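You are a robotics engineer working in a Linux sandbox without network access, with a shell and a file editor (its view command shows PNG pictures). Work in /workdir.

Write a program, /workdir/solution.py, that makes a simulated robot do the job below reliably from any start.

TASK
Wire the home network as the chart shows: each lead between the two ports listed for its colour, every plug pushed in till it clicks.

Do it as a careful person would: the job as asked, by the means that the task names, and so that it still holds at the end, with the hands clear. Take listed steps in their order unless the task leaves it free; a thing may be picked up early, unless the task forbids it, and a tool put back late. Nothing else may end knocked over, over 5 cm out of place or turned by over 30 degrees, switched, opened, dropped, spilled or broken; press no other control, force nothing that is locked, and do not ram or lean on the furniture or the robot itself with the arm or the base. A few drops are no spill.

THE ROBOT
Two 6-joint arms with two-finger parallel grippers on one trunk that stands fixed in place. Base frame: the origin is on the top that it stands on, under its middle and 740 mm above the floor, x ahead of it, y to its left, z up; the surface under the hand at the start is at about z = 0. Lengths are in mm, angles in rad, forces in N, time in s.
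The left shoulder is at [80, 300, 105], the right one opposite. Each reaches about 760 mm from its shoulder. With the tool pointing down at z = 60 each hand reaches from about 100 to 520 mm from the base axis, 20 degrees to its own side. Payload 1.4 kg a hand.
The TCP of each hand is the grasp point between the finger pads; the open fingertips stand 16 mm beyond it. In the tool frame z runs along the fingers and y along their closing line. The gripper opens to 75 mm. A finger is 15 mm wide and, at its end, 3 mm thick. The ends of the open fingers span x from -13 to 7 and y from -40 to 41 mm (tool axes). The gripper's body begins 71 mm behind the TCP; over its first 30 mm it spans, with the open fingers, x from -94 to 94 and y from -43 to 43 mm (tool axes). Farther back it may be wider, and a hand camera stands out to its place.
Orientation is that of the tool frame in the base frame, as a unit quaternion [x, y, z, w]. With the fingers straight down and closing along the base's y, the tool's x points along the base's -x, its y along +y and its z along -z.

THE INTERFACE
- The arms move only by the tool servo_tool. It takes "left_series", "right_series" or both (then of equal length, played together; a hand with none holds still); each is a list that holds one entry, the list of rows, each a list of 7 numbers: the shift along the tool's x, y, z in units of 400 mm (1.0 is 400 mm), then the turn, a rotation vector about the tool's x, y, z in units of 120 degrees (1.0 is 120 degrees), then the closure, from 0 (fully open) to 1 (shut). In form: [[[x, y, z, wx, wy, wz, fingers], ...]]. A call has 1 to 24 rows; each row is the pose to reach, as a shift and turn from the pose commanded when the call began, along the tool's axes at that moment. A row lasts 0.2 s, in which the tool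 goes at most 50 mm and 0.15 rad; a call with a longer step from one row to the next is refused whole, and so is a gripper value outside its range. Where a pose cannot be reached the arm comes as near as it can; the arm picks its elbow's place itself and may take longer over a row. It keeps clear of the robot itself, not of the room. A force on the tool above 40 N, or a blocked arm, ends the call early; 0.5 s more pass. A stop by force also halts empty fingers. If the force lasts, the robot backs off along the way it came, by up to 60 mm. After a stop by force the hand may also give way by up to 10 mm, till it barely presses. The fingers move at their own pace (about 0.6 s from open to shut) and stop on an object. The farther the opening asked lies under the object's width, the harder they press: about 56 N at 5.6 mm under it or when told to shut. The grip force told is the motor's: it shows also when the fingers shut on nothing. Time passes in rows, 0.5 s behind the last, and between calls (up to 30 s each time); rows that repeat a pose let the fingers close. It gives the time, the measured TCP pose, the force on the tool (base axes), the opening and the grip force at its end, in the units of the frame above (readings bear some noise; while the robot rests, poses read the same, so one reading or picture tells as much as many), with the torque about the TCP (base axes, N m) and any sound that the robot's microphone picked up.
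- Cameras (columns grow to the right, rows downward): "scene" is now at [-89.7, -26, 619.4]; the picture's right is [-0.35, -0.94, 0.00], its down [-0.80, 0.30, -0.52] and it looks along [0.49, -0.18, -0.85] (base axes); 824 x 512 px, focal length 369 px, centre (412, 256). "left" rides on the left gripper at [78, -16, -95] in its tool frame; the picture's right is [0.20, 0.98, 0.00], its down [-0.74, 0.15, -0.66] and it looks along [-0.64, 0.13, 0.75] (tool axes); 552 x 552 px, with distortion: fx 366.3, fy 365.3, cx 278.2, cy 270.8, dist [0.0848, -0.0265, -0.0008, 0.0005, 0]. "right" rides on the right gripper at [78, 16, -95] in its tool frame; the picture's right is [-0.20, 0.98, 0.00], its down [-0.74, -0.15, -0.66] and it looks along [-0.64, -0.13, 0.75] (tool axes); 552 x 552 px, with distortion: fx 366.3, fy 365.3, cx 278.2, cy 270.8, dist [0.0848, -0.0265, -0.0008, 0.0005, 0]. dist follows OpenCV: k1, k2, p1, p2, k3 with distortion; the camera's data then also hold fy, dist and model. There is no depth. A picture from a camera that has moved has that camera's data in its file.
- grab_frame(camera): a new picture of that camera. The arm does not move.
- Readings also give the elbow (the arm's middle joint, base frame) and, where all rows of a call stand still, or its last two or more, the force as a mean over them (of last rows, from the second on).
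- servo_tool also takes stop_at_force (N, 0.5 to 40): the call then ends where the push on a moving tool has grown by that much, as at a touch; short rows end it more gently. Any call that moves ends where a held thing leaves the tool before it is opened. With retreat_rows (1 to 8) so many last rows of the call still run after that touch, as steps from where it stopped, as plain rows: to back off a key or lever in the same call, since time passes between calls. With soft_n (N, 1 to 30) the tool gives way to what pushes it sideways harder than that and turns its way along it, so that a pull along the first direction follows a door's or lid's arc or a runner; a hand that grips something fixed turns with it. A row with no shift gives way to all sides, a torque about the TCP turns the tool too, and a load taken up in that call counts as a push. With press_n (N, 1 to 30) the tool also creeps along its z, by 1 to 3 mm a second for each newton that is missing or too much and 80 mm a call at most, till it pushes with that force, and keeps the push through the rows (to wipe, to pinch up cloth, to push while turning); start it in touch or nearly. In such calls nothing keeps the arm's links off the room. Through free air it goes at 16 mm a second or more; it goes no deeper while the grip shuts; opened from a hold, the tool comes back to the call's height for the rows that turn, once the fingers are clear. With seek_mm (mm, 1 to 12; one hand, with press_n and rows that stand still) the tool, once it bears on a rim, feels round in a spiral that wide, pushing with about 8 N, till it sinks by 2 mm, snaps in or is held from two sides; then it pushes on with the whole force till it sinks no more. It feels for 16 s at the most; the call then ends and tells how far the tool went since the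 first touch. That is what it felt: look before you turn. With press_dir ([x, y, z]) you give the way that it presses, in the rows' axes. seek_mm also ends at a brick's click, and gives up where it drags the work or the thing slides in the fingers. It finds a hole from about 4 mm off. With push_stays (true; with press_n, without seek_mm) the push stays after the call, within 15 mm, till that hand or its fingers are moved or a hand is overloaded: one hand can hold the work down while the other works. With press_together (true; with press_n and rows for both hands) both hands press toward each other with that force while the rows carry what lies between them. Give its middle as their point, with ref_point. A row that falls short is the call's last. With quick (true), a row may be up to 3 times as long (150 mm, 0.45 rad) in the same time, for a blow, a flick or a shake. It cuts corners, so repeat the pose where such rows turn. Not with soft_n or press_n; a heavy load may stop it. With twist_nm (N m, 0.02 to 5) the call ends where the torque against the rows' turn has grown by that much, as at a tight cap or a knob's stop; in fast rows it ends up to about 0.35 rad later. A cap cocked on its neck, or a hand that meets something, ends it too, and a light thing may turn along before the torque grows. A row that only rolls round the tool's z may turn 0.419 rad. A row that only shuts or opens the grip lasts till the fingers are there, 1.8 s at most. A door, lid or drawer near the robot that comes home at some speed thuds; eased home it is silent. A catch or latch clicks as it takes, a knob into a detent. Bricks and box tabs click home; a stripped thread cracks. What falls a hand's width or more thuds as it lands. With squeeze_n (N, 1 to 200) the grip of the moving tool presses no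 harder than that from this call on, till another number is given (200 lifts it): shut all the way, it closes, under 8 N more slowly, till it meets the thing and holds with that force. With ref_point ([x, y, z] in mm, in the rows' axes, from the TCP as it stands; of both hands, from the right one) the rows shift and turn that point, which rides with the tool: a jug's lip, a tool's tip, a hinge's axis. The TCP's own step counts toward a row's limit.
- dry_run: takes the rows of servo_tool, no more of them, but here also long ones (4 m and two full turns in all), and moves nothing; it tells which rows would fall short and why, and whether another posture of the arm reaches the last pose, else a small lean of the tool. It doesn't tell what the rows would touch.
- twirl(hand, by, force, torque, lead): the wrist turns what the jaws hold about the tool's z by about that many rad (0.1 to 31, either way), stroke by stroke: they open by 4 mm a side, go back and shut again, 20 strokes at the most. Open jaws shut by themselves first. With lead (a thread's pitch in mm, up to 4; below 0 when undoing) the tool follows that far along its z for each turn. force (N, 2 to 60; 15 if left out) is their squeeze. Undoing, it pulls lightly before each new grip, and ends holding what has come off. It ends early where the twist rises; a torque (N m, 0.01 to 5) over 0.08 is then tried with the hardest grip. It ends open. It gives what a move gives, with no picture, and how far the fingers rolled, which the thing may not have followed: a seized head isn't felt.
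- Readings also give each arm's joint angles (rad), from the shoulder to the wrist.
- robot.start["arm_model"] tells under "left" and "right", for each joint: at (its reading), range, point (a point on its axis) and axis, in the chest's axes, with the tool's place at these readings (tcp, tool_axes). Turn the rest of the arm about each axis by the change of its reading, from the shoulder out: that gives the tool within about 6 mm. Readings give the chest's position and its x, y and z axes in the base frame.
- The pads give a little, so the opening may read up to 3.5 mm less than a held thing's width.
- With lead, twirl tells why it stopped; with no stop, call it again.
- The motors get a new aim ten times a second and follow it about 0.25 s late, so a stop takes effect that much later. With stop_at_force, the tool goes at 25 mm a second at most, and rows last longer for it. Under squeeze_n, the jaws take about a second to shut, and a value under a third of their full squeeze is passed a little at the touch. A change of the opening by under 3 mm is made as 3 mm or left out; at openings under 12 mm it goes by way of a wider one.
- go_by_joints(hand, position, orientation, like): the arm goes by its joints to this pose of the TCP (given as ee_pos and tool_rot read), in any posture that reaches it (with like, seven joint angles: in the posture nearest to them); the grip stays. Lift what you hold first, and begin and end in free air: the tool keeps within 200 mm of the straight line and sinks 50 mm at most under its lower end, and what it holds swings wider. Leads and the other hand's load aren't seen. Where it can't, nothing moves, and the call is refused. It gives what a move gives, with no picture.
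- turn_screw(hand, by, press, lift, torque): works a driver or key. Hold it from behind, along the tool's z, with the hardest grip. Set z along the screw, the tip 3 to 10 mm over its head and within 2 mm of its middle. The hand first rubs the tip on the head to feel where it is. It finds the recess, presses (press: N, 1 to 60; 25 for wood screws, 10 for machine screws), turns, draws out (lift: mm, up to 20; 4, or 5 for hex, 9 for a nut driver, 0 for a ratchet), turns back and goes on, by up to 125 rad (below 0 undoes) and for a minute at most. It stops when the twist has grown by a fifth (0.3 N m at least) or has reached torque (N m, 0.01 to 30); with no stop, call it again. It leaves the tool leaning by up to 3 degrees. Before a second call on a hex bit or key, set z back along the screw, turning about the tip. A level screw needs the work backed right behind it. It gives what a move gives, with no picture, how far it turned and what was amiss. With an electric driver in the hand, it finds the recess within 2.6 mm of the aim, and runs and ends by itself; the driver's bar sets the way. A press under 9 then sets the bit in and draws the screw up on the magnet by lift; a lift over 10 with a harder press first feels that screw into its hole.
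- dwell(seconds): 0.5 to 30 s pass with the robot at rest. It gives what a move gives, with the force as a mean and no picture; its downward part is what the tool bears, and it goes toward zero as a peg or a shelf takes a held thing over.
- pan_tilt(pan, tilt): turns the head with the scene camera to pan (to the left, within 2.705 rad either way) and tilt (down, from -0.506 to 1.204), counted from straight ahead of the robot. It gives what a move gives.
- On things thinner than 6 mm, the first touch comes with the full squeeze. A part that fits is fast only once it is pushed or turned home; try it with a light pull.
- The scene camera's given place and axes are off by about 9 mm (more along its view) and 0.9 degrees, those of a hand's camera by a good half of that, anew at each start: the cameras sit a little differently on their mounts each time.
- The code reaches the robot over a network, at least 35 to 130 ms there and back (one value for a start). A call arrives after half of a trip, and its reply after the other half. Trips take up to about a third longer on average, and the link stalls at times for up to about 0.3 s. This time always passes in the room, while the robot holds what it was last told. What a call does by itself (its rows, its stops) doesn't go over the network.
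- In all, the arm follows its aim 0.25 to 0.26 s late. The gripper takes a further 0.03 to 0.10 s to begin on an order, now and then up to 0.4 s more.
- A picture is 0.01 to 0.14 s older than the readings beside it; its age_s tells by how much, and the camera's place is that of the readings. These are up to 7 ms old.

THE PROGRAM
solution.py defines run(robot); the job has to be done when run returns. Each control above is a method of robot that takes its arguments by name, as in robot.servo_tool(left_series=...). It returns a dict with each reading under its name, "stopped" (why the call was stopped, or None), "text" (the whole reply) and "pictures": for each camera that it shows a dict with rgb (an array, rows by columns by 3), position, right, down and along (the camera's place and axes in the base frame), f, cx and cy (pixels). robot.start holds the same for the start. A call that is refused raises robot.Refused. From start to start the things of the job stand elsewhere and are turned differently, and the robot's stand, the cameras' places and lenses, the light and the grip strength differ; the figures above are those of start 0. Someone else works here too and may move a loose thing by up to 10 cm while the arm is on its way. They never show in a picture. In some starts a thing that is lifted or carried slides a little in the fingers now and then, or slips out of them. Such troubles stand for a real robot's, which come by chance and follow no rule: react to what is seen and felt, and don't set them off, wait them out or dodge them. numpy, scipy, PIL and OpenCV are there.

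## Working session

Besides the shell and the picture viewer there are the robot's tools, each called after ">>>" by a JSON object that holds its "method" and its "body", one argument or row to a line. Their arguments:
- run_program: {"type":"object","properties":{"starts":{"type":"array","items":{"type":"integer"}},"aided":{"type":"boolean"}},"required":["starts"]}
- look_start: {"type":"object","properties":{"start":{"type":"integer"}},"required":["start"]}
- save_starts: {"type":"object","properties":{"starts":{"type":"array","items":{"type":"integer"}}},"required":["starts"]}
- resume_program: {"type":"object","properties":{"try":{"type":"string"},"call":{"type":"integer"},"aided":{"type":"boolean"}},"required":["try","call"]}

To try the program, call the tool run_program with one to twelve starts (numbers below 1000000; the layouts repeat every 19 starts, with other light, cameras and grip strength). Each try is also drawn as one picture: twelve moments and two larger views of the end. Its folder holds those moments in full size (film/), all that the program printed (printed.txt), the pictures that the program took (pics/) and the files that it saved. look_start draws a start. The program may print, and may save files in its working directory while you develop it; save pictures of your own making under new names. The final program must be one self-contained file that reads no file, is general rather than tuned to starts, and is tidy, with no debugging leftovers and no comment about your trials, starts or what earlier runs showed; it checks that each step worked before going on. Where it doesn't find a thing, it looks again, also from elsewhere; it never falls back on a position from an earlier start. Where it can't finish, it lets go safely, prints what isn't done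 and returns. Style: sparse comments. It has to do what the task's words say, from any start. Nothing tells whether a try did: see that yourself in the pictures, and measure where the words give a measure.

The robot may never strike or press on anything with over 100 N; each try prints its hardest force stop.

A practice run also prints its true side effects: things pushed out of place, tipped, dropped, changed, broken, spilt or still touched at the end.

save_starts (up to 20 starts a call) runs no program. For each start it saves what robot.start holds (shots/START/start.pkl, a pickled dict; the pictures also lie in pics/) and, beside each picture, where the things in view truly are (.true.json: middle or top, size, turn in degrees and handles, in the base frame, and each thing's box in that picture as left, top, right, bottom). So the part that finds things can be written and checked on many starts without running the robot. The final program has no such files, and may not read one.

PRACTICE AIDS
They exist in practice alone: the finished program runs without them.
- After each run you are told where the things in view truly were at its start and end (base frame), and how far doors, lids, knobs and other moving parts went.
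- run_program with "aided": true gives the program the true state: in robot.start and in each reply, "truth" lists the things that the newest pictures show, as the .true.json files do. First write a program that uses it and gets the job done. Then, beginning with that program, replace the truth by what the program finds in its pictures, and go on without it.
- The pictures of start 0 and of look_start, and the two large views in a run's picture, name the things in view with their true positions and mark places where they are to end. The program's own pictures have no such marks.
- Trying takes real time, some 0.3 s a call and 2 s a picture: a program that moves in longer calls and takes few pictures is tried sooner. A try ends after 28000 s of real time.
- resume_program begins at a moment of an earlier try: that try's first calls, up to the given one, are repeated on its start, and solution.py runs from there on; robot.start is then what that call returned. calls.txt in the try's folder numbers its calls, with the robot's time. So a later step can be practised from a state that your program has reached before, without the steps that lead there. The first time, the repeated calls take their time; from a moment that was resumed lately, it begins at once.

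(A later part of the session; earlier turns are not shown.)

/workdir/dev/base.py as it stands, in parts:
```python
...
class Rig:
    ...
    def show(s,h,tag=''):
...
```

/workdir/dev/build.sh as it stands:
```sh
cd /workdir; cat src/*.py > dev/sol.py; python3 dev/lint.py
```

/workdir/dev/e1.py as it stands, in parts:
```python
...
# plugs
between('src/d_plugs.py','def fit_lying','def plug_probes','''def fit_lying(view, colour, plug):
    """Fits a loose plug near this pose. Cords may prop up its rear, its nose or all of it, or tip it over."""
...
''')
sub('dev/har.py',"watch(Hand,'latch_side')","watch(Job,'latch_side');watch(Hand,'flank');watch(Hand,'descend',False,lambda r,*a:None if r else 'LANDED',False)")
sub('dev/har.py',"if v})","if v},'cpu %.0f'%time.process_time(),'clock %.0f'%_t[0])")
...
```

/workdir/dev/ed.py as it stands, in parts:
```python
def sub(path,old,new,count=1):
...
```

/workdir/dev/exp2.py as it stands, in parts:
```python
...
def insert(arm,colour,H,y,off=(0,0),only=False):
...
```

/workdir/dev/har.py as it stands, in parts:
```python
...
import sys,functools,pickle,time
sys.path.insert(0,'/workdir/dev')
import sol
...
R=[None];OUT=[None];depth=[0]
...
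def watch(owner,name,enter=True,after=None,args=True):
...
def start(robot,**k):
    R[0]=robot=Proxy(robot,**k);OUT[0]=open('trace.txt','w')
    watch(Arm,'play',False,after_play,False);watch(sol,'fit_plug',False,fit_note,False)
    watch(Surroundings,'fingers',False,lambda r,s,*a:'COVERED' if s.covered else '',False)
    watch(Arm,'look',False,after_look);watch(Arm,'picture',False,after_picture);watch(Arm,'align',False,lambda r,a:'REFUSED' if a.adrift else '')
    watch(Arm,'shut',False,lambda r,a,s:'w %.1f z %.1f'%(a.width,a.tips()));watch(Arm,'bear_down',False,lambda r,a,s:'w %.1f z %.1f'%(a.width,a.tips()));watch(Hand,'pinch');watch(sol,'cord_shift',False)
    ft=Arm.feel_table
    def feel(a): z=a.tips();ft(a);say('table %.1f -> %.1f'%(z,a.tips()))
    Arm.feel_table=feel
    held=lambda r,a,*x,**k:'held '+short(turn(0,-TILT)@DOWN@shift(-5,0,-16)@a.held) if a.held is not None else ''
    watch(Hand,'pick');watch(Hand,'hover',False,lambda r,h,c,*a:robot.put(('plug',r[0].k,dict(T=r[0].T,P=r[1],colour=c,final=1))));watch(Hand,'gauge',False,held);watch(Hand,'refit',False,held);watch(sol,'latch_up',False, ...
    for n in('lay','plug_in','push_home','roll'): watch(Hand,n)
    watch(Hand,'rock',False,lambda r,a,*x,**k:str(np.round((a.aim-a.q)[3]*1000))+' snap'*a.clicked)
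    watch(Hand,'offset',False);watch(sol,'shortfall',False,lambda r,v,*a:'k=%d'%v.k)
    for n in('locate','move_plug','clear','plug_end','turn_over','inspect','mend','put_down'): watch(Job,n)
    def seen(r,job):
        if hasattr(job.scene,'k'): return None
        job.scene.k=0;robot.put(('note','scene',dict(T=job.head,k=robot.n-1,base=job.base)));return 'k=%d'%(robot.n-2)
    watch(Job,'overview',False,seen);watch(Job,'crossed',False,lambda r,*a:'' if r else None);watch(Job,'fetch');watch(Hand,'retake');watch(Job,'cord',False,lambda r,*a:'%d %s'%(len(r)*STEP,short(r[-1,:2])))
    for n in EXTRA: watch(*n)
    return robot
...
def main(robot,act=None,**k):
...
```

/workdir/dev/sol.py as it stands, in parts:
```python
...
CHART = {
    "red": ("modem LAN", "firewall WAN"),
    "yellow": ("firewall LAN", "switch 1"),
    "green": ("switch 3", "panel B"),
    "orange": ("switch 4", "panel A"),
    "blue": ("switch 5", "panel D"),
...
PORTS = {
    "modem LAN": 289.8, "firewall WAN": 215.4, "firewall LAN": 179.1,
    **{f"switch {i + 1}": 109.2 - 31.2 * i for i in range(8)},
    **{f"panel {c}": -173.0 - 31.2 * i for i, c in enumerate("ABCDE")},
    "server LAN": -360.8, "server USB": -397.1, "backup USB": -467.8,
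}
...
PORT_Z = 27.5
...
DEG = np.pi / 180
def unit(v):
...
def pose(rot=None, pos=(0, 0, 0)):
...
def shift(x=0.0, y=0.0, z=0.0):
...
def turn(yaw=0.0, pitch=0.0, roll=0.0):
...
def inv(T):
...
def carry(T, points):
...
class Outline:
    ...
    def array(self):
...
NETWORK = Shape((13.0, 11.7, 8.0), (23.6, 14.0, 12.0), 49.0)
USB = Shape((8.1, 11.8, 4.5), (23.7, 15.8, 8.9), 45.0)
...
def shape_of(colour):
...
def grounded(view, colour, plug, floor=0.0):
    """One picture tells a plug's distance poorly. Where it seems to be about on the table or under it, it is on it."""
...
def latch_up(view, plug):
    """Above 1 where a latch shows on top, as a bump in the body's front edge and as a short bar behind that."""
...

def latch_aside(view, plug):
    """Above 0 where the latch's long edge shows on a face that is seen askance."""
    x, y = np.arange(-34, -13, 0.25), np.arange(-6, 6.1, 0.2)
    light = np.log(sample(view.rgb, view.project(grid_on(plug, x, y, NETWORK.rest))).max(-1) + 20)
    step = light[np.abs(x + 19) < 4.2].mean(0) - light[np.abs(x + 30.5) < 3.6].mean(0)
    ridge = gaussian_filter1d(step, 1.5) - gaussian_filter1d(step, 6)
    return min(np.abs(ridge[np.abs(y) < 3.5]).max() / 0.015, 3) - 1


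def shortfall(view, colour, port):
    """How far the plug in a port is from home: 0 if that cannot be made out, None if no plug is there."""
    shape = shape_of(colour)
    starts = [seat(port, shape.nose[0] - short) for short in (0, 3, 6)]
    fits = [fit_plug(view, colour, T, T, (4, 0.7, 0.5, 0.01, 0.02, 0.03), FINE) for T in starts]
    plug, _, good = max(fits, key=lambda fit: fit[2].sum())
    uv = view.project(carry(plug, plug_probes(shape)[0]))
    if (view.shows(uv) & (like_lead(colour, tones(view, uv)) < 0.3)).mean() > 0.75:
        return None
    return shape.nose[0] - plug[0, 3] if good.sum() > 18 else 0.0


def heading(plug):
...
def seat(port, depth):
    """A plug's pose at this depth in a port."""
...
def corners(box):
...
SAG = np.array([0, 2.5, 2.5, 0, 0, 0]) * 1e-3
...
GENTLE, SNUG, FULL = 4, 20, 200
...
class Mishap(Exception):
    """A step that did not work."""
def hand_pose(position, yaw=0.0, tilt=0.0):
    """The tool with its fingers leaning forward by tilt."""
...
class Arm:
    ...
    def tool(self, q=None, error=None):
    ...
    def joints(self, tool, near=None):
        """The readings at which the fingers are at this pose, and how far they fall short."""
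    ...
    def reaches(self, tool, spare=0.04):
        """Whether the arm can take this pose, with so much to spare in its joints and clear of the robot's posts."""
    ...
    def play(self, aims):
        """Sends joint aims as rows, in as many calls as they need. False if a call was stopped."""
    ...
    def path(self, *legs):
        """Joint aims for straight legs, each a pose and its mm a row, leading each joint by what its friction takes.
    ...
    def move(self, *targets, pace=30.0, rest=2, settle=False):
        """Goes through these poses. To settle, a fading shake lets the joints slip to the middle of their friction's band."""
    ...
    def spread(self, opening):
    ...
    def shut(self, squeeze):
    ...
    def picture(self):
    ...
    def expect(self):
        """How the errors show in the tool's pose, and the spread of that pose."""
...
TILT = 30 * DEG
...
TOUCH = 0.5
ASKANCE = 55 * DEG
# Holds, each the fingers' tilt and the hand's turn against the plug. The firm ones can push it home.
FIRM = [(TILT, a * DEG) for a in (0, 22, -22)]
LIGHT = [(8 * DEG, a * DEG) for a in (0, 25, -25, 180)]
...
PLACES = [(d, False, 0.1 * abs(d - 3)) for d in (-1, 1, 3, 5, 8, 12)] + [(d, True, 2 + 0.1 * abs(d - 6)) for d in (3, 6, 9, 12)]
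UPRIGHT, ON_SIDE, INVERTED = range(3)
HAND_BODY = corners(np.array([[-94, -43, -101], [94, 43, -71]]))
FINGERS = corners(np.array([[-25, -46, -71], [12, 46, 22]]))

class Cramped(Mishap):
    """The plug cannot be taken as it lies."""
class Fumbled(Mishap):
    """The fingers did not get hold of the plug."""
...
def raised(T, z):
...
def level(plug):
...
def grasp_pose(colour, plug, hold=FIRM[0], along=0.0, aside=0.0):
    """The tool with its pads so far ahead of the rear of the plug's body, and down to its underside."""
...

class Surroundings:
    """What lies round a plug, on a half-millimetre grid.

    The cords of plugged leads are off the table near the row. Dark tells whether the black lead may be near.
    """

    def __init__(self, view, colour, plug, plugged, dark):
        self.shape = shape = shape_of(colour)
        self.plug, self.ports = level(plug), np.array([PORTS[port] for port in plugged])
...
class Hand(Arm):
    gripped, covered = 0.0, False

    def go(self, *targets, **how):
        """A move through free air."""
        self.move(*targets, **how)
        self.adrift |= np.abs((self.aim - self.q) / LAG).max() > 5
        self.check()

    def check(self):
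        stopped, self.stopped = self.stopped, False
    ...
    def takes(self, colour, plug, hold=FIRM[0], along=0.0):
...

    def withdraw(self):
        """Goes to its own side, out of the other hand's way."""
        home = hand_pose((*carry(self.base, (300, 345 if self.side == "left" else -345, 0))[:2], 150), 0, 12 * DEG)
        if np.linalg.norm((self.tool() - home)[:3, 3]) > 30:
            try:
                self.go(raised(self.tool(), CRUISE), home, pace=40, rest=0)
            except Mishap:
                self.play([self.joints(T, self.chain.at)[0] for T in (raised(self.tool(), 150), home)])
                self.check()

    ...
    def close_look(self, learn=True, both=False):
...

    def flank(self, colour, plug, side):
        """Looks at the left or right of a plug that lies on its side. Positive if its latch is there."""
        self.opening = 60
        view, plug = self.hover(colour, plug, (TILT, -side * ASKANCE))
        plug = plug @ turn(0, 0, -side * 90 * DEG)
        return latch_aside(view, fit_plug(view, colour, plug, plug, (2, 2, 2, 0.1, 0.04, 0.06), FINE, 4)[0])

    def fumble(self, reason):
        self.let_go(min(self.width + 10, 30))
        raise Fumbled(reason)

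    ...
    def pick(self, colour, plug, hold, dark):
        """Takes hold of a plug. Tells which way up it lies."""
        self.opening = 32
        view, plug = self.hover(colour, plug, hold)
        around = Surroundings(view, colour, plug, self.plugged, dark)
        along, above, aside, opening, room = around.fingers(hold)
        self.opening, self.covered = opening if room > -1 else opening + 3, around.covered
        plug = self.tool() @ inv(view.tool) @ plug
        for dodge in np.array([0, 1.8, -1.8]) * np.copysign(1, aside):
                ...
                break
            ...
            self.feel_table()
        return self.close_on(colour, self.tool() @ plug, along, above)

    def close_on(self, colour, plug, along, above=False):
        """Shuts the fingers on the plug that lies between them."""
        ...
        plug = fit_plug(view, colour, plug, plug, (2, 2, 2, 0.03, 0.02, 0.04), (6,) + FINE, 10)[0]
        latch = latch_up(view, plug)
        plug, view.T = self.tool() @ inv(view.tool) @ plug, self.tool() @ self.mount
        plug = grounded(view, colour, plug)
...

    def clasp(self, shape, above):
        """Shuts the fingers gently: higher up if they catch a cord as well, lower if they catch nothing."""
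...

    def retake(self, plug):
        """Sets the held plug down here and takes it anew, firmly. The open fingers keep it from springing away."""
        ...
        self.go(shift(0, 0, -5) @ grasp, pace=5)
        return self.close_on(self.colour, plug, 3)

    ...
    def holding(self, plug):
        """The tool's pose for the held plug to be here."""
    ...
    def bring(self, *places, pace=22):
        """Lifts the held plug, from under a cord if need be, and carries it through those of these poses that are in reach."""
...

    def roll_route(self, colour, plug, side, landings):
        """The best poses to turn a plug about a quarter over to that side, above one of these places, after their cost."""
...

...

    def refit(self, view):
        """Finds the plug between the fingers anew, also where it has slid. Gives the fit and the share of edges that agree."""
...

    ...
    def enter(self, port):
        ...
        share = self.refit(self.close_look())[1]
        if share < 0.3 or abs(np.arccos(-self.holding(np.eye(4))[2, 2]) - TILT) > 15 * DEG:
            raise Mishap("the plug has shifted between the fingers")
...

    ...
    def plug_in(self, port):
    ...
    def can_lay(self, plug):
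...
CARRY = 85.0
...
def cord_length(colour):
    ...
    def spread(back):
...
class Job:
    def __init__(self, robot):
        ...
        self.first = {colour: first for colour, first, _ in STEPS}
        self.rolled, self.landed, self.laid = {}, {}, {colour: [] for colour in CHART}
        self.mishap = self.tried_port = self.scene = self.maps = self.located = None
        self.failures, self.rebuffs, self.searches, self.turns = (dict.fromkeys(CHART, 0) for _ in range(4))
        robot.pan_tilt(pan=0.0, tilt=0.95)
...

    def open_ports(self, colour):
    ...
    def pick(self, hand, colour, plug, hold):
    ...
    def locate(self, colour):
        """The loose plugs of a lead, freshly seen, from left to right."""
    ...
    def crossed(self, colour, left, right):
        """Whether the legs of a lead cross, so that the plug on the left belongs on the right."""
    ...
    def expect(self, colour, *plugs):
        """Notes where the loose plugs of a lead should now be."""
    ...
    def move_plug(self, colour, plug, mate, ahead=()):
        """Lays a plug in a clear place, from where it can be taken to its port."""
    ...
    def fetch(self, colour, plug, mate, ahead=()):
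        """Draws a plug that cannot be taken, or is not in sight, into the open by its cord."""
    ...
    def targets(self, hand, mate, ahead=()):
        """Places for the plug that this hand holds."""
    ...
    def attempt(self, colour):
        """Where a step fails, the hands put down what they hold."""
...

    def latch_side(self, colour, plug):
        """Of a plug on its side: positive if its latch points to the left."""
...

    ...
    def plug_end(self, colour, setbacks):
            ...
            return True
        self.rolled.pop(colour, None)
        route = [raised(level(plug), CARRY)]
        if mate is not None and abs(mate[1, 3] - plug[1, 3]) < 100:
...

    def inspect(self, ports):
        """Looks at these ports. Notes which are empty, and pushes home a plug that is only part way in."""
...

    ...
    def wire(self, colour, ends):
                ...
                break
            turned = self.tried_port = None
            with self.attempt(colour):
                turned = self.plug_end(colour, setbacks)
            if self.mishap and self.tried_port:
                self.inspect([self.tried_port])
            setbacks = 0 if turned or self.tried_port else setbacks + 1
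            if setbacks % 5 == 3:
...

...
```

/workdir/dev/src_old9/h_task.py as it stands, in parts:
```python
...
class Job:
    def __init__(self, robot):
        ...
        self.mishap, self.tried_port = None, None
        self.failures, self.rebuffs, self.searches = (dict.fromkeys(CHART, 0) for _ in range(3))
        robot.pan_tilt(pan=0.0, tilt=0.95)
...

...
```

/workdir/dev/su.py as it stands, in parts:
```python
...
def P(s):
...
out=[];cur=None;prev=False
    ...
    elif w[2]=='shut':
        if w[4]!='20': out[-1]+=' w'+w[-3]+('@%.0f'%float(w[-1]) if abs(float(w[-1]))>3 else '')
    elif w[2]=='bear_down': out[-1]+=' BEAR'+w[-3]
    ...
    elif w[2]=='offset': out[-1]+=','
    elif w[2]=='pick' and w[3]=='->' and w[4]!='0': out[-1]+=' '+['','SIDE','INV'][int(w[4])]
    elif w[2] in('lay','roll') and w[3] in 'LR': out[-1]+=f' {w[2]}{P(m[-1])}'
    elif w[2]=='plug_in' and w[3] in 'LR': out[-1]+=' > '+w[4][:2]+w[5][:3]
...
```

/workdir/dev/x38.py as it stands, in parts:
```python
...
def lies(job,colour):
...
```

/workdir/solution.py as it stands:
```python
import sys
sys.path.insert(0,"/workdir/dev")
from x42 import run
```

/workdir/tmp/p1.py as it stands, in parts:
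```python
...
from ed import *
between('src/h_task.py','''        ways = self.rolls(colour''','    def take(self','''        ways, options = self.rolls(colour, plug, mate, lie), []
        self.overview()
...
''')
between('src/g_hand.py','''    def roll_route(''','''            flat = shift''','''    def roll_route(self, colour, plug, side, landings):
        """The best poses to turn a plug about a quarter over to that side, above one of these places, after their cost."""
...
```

View /workdir/v/m.png

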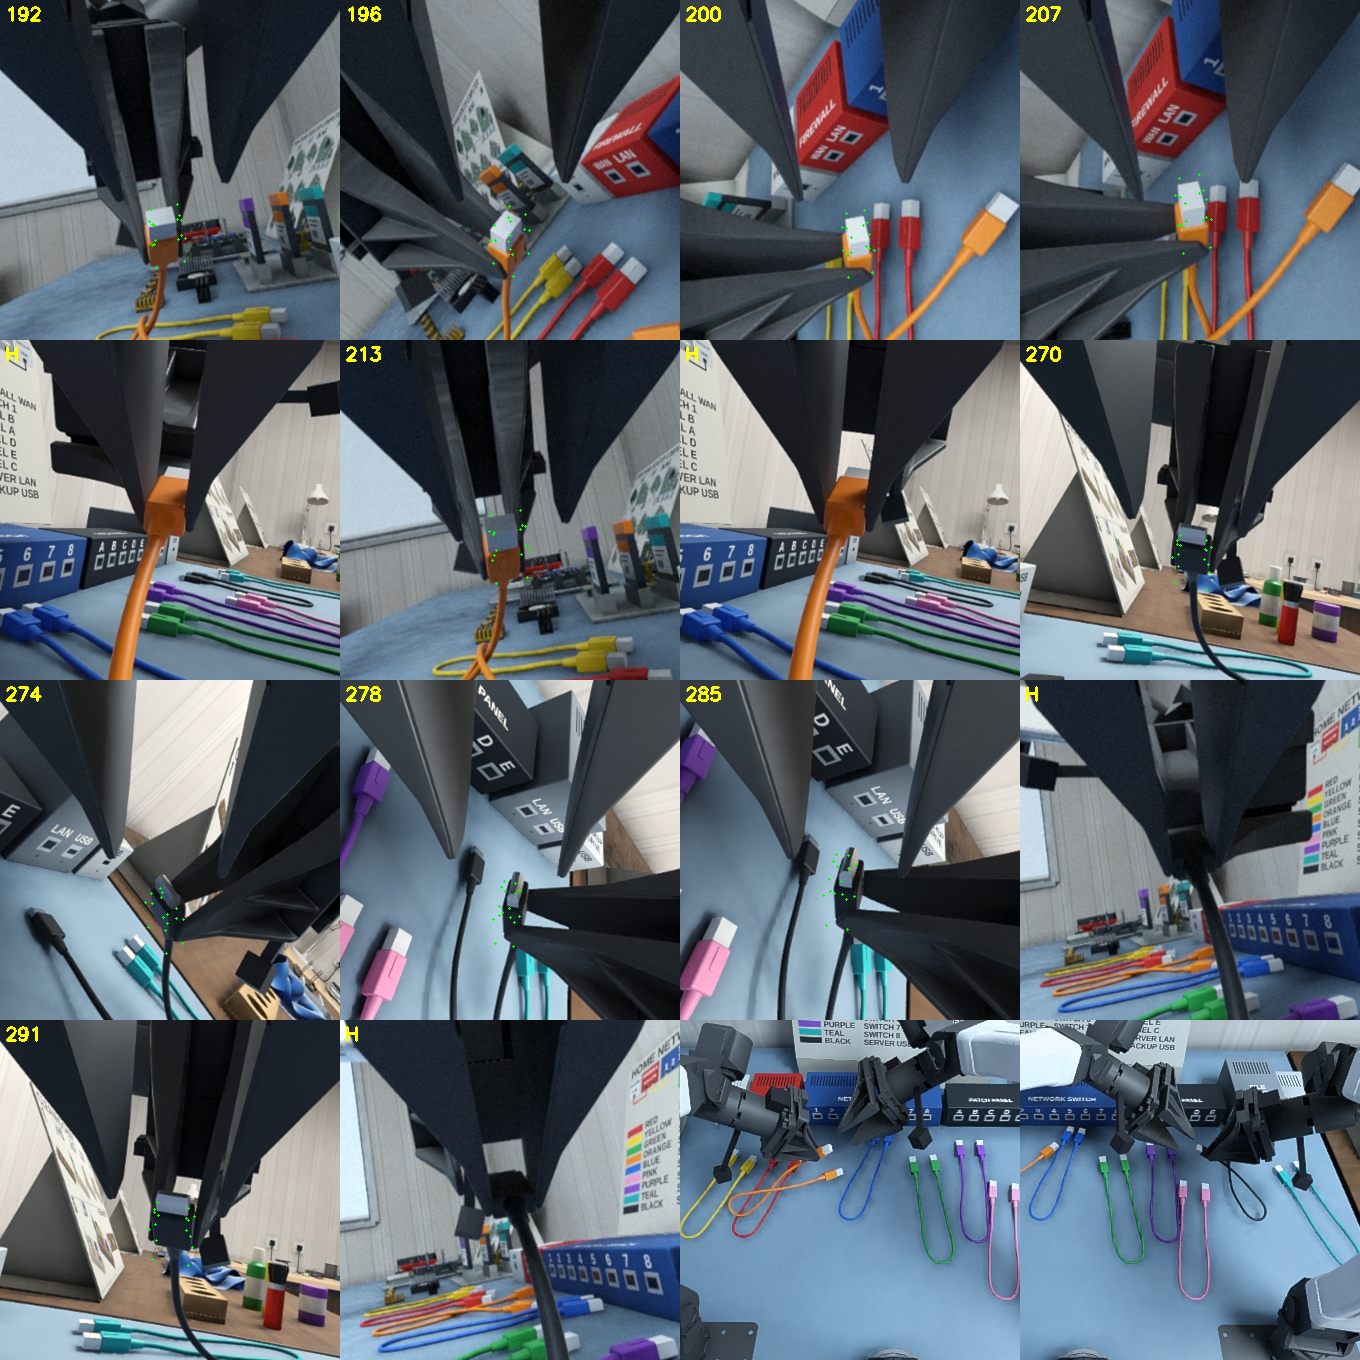

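```bash
cd /workdir; cat dev/ed.py; cat > tmp/e44.py <<'E'
import sys;sys.path.insert(0,'/workdir/dev')
from ed import *
g='src/g_hand.py';h='src/h_task.py';d='src/d_plugs.py'
s=open(d).read();a=s.index('def latch_aside');b=s.index('def shortfall');open(d,'w').write(s[:a]+s[b:])
sub(g,'ASKANCE = 55 * DEG\n','')
sub(g,'HAND_BODY = corners(np.array([[-94, -43, -101], [94, 43, -71]]))\n','')
sub(g,'''class Surroundings:''','''def nose_hold(plug, roll, depth):
    """The tool that faces a plug, with its fingertips so far along the nose."""
    return plug @ turn(np.pi, 90 * DEG) @ turn(roll) @ shift(1.5, 0, depth - 16)


class Surroundings:''')
s=open(g).read()
a=s.index('    def flank(');b=s.index('    def fumble(');s=s[:a]+s[b:]
a=s.index('    def roll_route(');b=s.index('    def refit(')
s=s[:a]+'''    def bare(self):
        """How much of the held plug the other hand can take."""
        return min(-4 - carry(inv(self.held), (-16, 0, 4.6))[0], 11)

    def quarter(self):
        """The roll that brings the camera from under the hand to its side, when it faces the other hand."""
        return 90 * DEG if self.side == "right" else -90 * DEG

    def standby(self, plug):
        return shift(0, 0, 80) @ nose_hold(plug, self.quarter() / 2, -70)

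    def can_help(self, plug):
        poses = [nose_hold(plug, roll, depth) for depth in (12, -20) for roll in (0, self.quarter())]
        return all(self.reaches(tool, 0.2) for tool in poses + [self.standby(plug)])

    @contextmanager
    def helping(self, plug):
        """Comes to face a plug in the air, and leaves again."""
        standby = self.joints(self.standby(plug), self.chain.at)[0]
        self.opening = 32
        try:
            self.play([standby])
            yield
        finally:
            self.spread(32)
            self.move(self.tool() @ shift(0, 0, -25), pace=15, rest=0)
            self.play([standby, self.joints(self.home(), self.chain.at)[0]])
            self.stopped = False

    def spin(self, holder, start, end):
        """Takes a plug by its nose from the other hand, rolls from start to end and gives it back."""
        plug, shape = holder.tool() @ holder.held, shape_of(holder.colour)
        for more in (0, 2, 4):
            self.go(nose_hold(plug, start, -12), settle=True)
            self.picture()
            self.go(nose_hold(plug, start, holder.bare() + more), pace=4)
            self.shut(GENTLE)
            if shape.nose[2] - 2 < self.width < shape.body[1] + 1.5:
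                break
            self.spread(32)
        else:
            raise Mishap("the other hand missed the nose")
        self.shut(2 * SNUG)
        self.check()
        held = inv(self.tool()) @ plug
        held[1, 3] = 0
        holder.held = None
        holder.spread(34)
        self.go(self.tool() @ turn(end - start))
        holder.take_back(self.tool() @ held @ turn(0, 0, end - start))
        self.spread(32)
        self.go(self.tool() @ shift(0, 0, -30), pace=10, rest=0)

    def take_back(self, plug):
        """Takes a firm hold of a plug that the other hand has by its nose."""
        shape = shape_of(self.colour)
        for deeper in (1.5, 5, -2):
            self.go(plug @ shift(0, 0, -deeper) @ grasp_pose(self.colour, np.eye(4), along=2), pace=12, settle=True)
            self.picture()
            self.shut(GENTLE)
            if shape.body[2] - 1.5 < self.width < shape.body[1] + 2:
                self.shut(SNUG)
                return self.holds(plug, shift(shape.back + 9.5))
            self.spread(34)
        raise Fumbled("the grip missed")

'''+s[b:]
open(g,'w').write(s)
sub(g,'''    def withdraw(self):
        """Goes to its own side, out of the other hand's way."""
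        home = hand_pose((*carry(self.base, (300, 345 if self.side == "left" else -345, 0))[:2], 150), 0, 12 * DEG)
''','''    def home(self):
        return hand_pose((*carry(self.base, (300, 345 if self.side == "left" else -345, 0))[:2], 150), 0, 12 * DEG)

    def withdraw(self):
        """Goes to its own side, out of the other hand's way."""
        home = self.home()
''')
sub(g,'''        """Takes hold of a plug. Tells which way up it lies."""''','''        """Takes hold of a plug."""''')
sub(g,'''        return self.close_on(colour, self.tool() @ plug, along, above)''','''        self.close_on(colour, self.tool() @ plug, along, above)''')
sub(g,'''        return self.close_on(self.colour, plug, 3)''','''        self.close_on(self.colour, plug, 3)''')
s=open(g).read()
a=s.index('        latch = latch_up(view, plug)\n');b=s.index('    def clasp(')
s=s[:a]+'''        self.latch = [latch_up(view, plug)]
        plug, view.T = self.tool() @ inv(view.tool) @ plug, self.tool() @ self.mount
        plug = grounded(view, colour, plug)
        pivot = shift(shape.back + 7.5 + along)
        ahead = unit(-self.tool()[:3, 0] * (1, 1, 0))
        spot = (plug @ pivot)[:3, 3] - carry(self.tool(), (5, 0, 16))
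        off = np.clip(spot @ ahead - 5, -8, 8)
        # Where the plug lies on something, the fingertips must stay above that.
        rise = spot[2] - shape.rest if spot[2] > shape.rest + 4.5 else 0
        if abs(off) > 3.5 or rise:
            there = shift(*off * ahead[:2], rise) @ self.tool()
            self.go(shift(0, 0, 4) @ self.tool(), shift(0, 0, 4) @ there, there, pace=3)
        elif not above:
            self.play([self.q - SAG])
        self.clasp(shape, above or rise)
        self.colour = colour
        self.holds(plug, pivot)
        self.examine()

    def holds(self, plug, pivot):
        """Notes the hold on a plug that lay here. The jaws centre it and square it to themselves, about the pivot."""
        guess = inv(self.tool()) @ plug @ pivot
        axis, across = unit(guess[:3, 0] * (1, 0, 1)), np.array([0, np.sign(guess[1, 1]), 0])
        guess = pose(np.array([axis, across, np.cross(axis, across)]).T, guess[:3, 3] * (1, 0, 1))
        self.held, self.gripped = guess @ inv(pivot), self.width

    def examine(self):
        view = self.close_look(learn=False)
        self.latch.append(latch_up(view, self.refit(view)[0]))

    def on_side(self):
        return not -1.6 < self.gripped - shape_of(self.colour).body[1] < 0.6

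    def inverted(self):
        return shape_of(self.colour) is NETWORK and np.mean(self.latch) < 1

    def firm(self):
        return abs(np.arctan2(self.held[2, 0], -self.held[2, 2]) - TILT) < 13 * DEG

'''+s[b:]
open(g,'w').write(s)
sub(g,'UPRIGHT, ON_SIDE, INVERTED = range(3)\n','')
sub(g,'    gripped, covered = 0.0, False\n','    gripped, covered, latch = 0.0, False, ()\n')
sub(g,'''        if share < 0.3 or abs(np.arccos(-self.holding(np.eye(4))[2, 2]) - TILT) > 15 * DEG:''','''        if share < (0.1 if self.colour == "black" else 0.3) or not self.firm(17 * DEG):''')
sub(g,'''    def firm(self):
        return abs(np.arctan2(self.held[2, 0], -self.held[2, 2]) - TILT) < 13 * DEG''','''    def firm(self, within=13 * DEG):
        return abs(np.arctan2(self.held[2, 0], -self.held[2, 2]) - TILT) < within''')

s=open(h).read()
a=s.index('    def latch_side(');b=s.index('    def inspect(')
s=s[:a]+'''    def station(self, hand, helper):
        """A pose in the air for the plug that one hand holds, with its nose toward the other hand."""
        colour, tail = hand.colour, (-120, 0, 0)
        here = carry(level(hand.tool() @ hand.held), tail)
        anchors = [(-100, PORTS[port], PORT_Z) for port in CHART[colour] if port in self.plugged]

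        def cost(plug):
            taut = sum(max(np.linalg.norm(carry(plug, tail) - anchor) + 170 - cord_length(colour), 0) for anchor in anchors)
            return np.linalg.norm(carry(plug, tail) - here) + 60 * abs(heading(plug)) + 4 * taut

        trials = [shift(x, y, 110) @ turn(-share * helper.quarter(), -30 * DEG)
                  for x in (-115, -150, -185) for y in range(-330, 171, 25) for share in (0.7, 0.85, 1, 1.15)]
        for plug in sorted(trials, key=cost):
            holds = hand.holding(plug), plug @ grasp_pose(colour, np.eye(4))
            if all(hand.reaches(tool, 0.15) for tool in holds) and helper.can_help(plug):
                return plug
        raise Mishap("no place where the hands can meet")

    def turn_over(self, hand, flip):
        """With the other hand's help, gets the held plug upright and into a firm hold."""
        helper = next(other for other in self.hands if other is not hand)
        station, quarter = self.station(hand, helper), helper.quarter()

        def spin(*strokes):
            for start, end in strokes:
                hand.go(hand.holding(station))
                helper.spin(hand, start, end)
            hand.latch = []
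            hand.examine()
            hand.go(hand.holding(station @ shift(-25) @ turn(0, 25 * DEG)))
            hand.examine()

        hand.bring(raised(level(hand.tool() @ hand.held), CARRY), station)
        with helper.helping(station):
            if hand.on_side() or not hand.firm():
                spin((0, quarter * hand.on_side()))
                flip = hand.inverted()
            if flip:
                before = np.mean(hand.latch)
                spin((quarter, 0), (quarter, 0))
                if hand.inverted() and np.mean(hand.latch) < before:
                    spin((0, quarter), (0, quarter))
        self.rebuffs[hand.colour] = 0

    def take(self, colour, plug, mate, port):
        """Gets a plug upright into the firm hold of a hand that reaches the port. Gives that hand."""
        ways = [(hand, hold) for hand, hold in self.ways(colour, plug, FIRM + LIGHT[:3], (plug[1, 3] + 2 * PORTS[port]) / 3)
                if hand.reaches(grasp_pose(colour, seat(port, 15)))]
        if not ways:
            raise Cramped("the plug is out of reach")
        hand, hold = ways[0]
        self.pick(hand, colour, plug, hold)
        self.expect(colour, mate)
        # A plug that keeps failing to go in may be the wrong way up, which a USB plug does not show.
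        flip = self.rebuffs[colour] > (1 if shape_of(colour) is USB else 3)
        awry = flip or hand.on_side() or hand.inverted() or not hand.firm()
        if awry and hand.bare() < 6 or not (hand.firm() or hand.on_side() or self.failures[colour] % 2):
            target = next((T for T in self.targets(hand, mate) if hand.takes(colour, T) and hand.can_lay(T)), None)
            if target is None:
                raise Mishap("no place to change the hold")
            hand.bring(raised(level(plug), 60), raised(target, 60))
            hand.retake(target)
        if flip or hand.on_side() or hand.inverted() or not hand.firm():
            self.turn_over(hand, flip or hand.inverted())
        return hand

    def plug_end(self, colour, setbacks):
        """Plugs in one end of a lead, or lays a plug so that this can be done."""
        plugs, ports = self.locate(colour), self.open_ports(colour)
        if not plugs:
            return self.fetch(colour, None, None)
        if len(plugs) == 2 and self.crossed(colour, *plugs):
            plugs.reverse()
        end = self.first[colour] % len(ports)
        plug, port = plugs[min(end, len(plugs) - 1)], ports[end]
        mate = next((T for T in plugs if T is not plug), None)
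        if setbacks % 5 in (2, 4):
            return (self.move_plug if setbacks % 5 == 2 else self.fetch)(colour, plug, mate)
        try:
            hand = self.take(colour, plug, mate, port)
        except Cramped:
            return self.move_plug(colour, plug, mate)
        plug = hand.tool() @ hand.held
        route = [raised(level(plug), CARRY)]
        if mate is not None and abs(mate[1, 3] - plug[1, 3]) < 100:
            route.append(shift(min(plug[0, 3], -30), plug[1, 3] + np.clip(PORTS[port] - plug[1, 3], -120, 120), CARRY))
        hand.bring(*route, shift(-30, PORTS[port], 72))
        self.tried_port = port
        return hand.plug_in(port)

'''+s[b:]
open(h,'w').write(s)
sub(h,'''            turned = self.tried_port = None
            with self.attempt(colour):
                turned = self.plug_end(colour, setbacks)''','''            self.tried_port = None
            with self.attempt(colour):
                self.plug_end(colour, setbacks)''')
sub(h,'''0 if turned or self.tried_port else''','''0 if self.tried_port else''')
sub(h,'''                self.rolled.pop(colour, None)
        self.searches''','''        self.searches''')
sub(h,'''        self.rolled, self.landed, self.laid = {}, {}, {colour: [] for colour in CHART}''','''        self.laid = {colour: [] for colour in CHART}''')
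sub(h,'''self.searches, self.turns = (dict.fromkeys(CHART, 0) for _ in range(4))''','''self.searches = (dict.fromkeys(CHART, 0) for _ in range(3))''')
a='dev/har.py'
sub(a,"watch(Job,'latch_side');watch(Hand,'flank');","watch(Job,'station',False);watch(Hand,'spin');watch(Hand,'take_back',True,held);")
sub(a,"'push_home','roll')","'push_home')")
a='dev/su.py'
sub(a,"""    elif w[2]=='pick' and w[3]=='->' and w[4]!='0': out[-1]+=' '+['','SIDE','INV'][int(w[4])]
""","""    elif w[2]=='station' and m: out[-1]+=' STATION'+P(m[-1]);lat=1
    elif w[2]=='spin' and w[3] in 'LR': out[-1]+=' SPIN%d%d'%(float(w[5])!=0,float(w[6])!=0)
    elif w[2]=='latch_up' and (float(w[4])<1 or 'SPIN' in out[-1]) and 'black' not in out[-1]: out[-1]+=' l%.1f'%float(w[4])
""")
sub(a,"if w[4]!='20': out","if w[4] not in('20','40'): out")
sub(a,"if abs(float(w[-1]))>3 else","if 60>abs(float(w[-1]))>3 else")
E
python3 tmp/e44.py; sh dev/build.sh; cd dev; python3 -c "
from sol import *
print(np.round(nose_hold(np.eye(4),0,11),2)); h=inv(grasp_pose('red',np.eye(4),along=3)); print(np.arctan2(h[2,0],-h[2,2])/DEG, -4-carry(inv(h),(-16,0,4.6))[0])
h=inv(grasp_pose('black',np.eye(4),along=3)); print(np.arctan2(h[2,0],-h[2,2])/DEG, -4-carry(inv(h),(-16,0,4.6))[0])
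h=inv(grasp_pose('black',np.eye(4),LIGHT[0],along=3)); print(np.arctan2(h[2,0],-h[2,2])/DEG, -4-carry(inv(h),(-16,0,4.6))[0])
"
```

```text
def sub(path,old,new,count=1):
    path='/workdir/'+path
    s=open(path).read()
    assert s.count(old)>=1,(path,old)
    assert count!=1 or s.count(old)==1,(path,old,s.count(old))
    open(path,'w').write(s.replace(old,new))
def between(path,a,b,new):
    path='/workdir/'+path
    s=open(path).read()
    i=s.index(a);j=s.index(b,i+1) if b else len(s)
    open(path,'w').write(s[:i]+new+s[j:])
[[-0.  -0.  -1.   5. ]
 [ 0.  -1.   0.  -0. ]
 [-1.   0.   0.  -1.5]
 [ 0.   0.   0.   1. ]]
29.999999999999996 14.613466520526792
29.999999999999996 9.813466520526784
8.0 3.0909439073717664
```

```bash
cd /workdir/dev; cat >> har.py <<'E'
O={0:(504,1),1:(407,42),2:(445,107),3:(503,39),4:(410,146),5:(434,45),6:(441,135),7:(434,47),8:(490,113),9:(453,33),10:(457,47),11:(492,99),12:(505,85),13:(457,53),14:(484,58),15:(493,11),16:(493,58),17:(449,39),18:(494,98)}
def layout(job,among):
    o=inv(job.base)[:2,3]
    return min(among,key=lambda k:np.linalg.norm(o-O[k]))
E
cat > x44.py <<'E'
import har
from har import *
def act(job):
    L=layout(job,[3,8,13,4,0,1,2]);print('layout',L)
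    coin=int(R[0].start['pictures']['scene']['rgb'].sum())%2
    def flipped(c):
        t=Job.turn_over
        if c=='black': Job.turn_over=lambda s,h,f:(t(s,h,f),t(s,h,f))
        job.rebuffs[c]=9;job.wire(c,2);Job.turn_over=t
    if L==3: job.wire('orange',2)
    if L==8: job.wire(['orange','black'][coin],2);job.wire(['orange','black'][1-coin],2)
    if L==13: job.wire('red',2);job.wire('yellow',2)
    if L==4: job.wire('red',1);flipped('red')
    if L==0: job.wire('black',1);flipped('black')
    if L==1: flipped('teal')
    if L==2:
        ways=Job.ways;job.failures['purple']=1
        Job.ways=lambda s,c,p,holds,y:ways(s,c,p,[LIGHT[0]],y)
        job.wire('purple',2)
def run(robot): har.main(robot,act,limit=480)
E
printf 'import sys\nsys.path.insert(0,"/workdir/dev")\nfrom x44 import run\n' > ../solution.py
```

```text
(no output)
```

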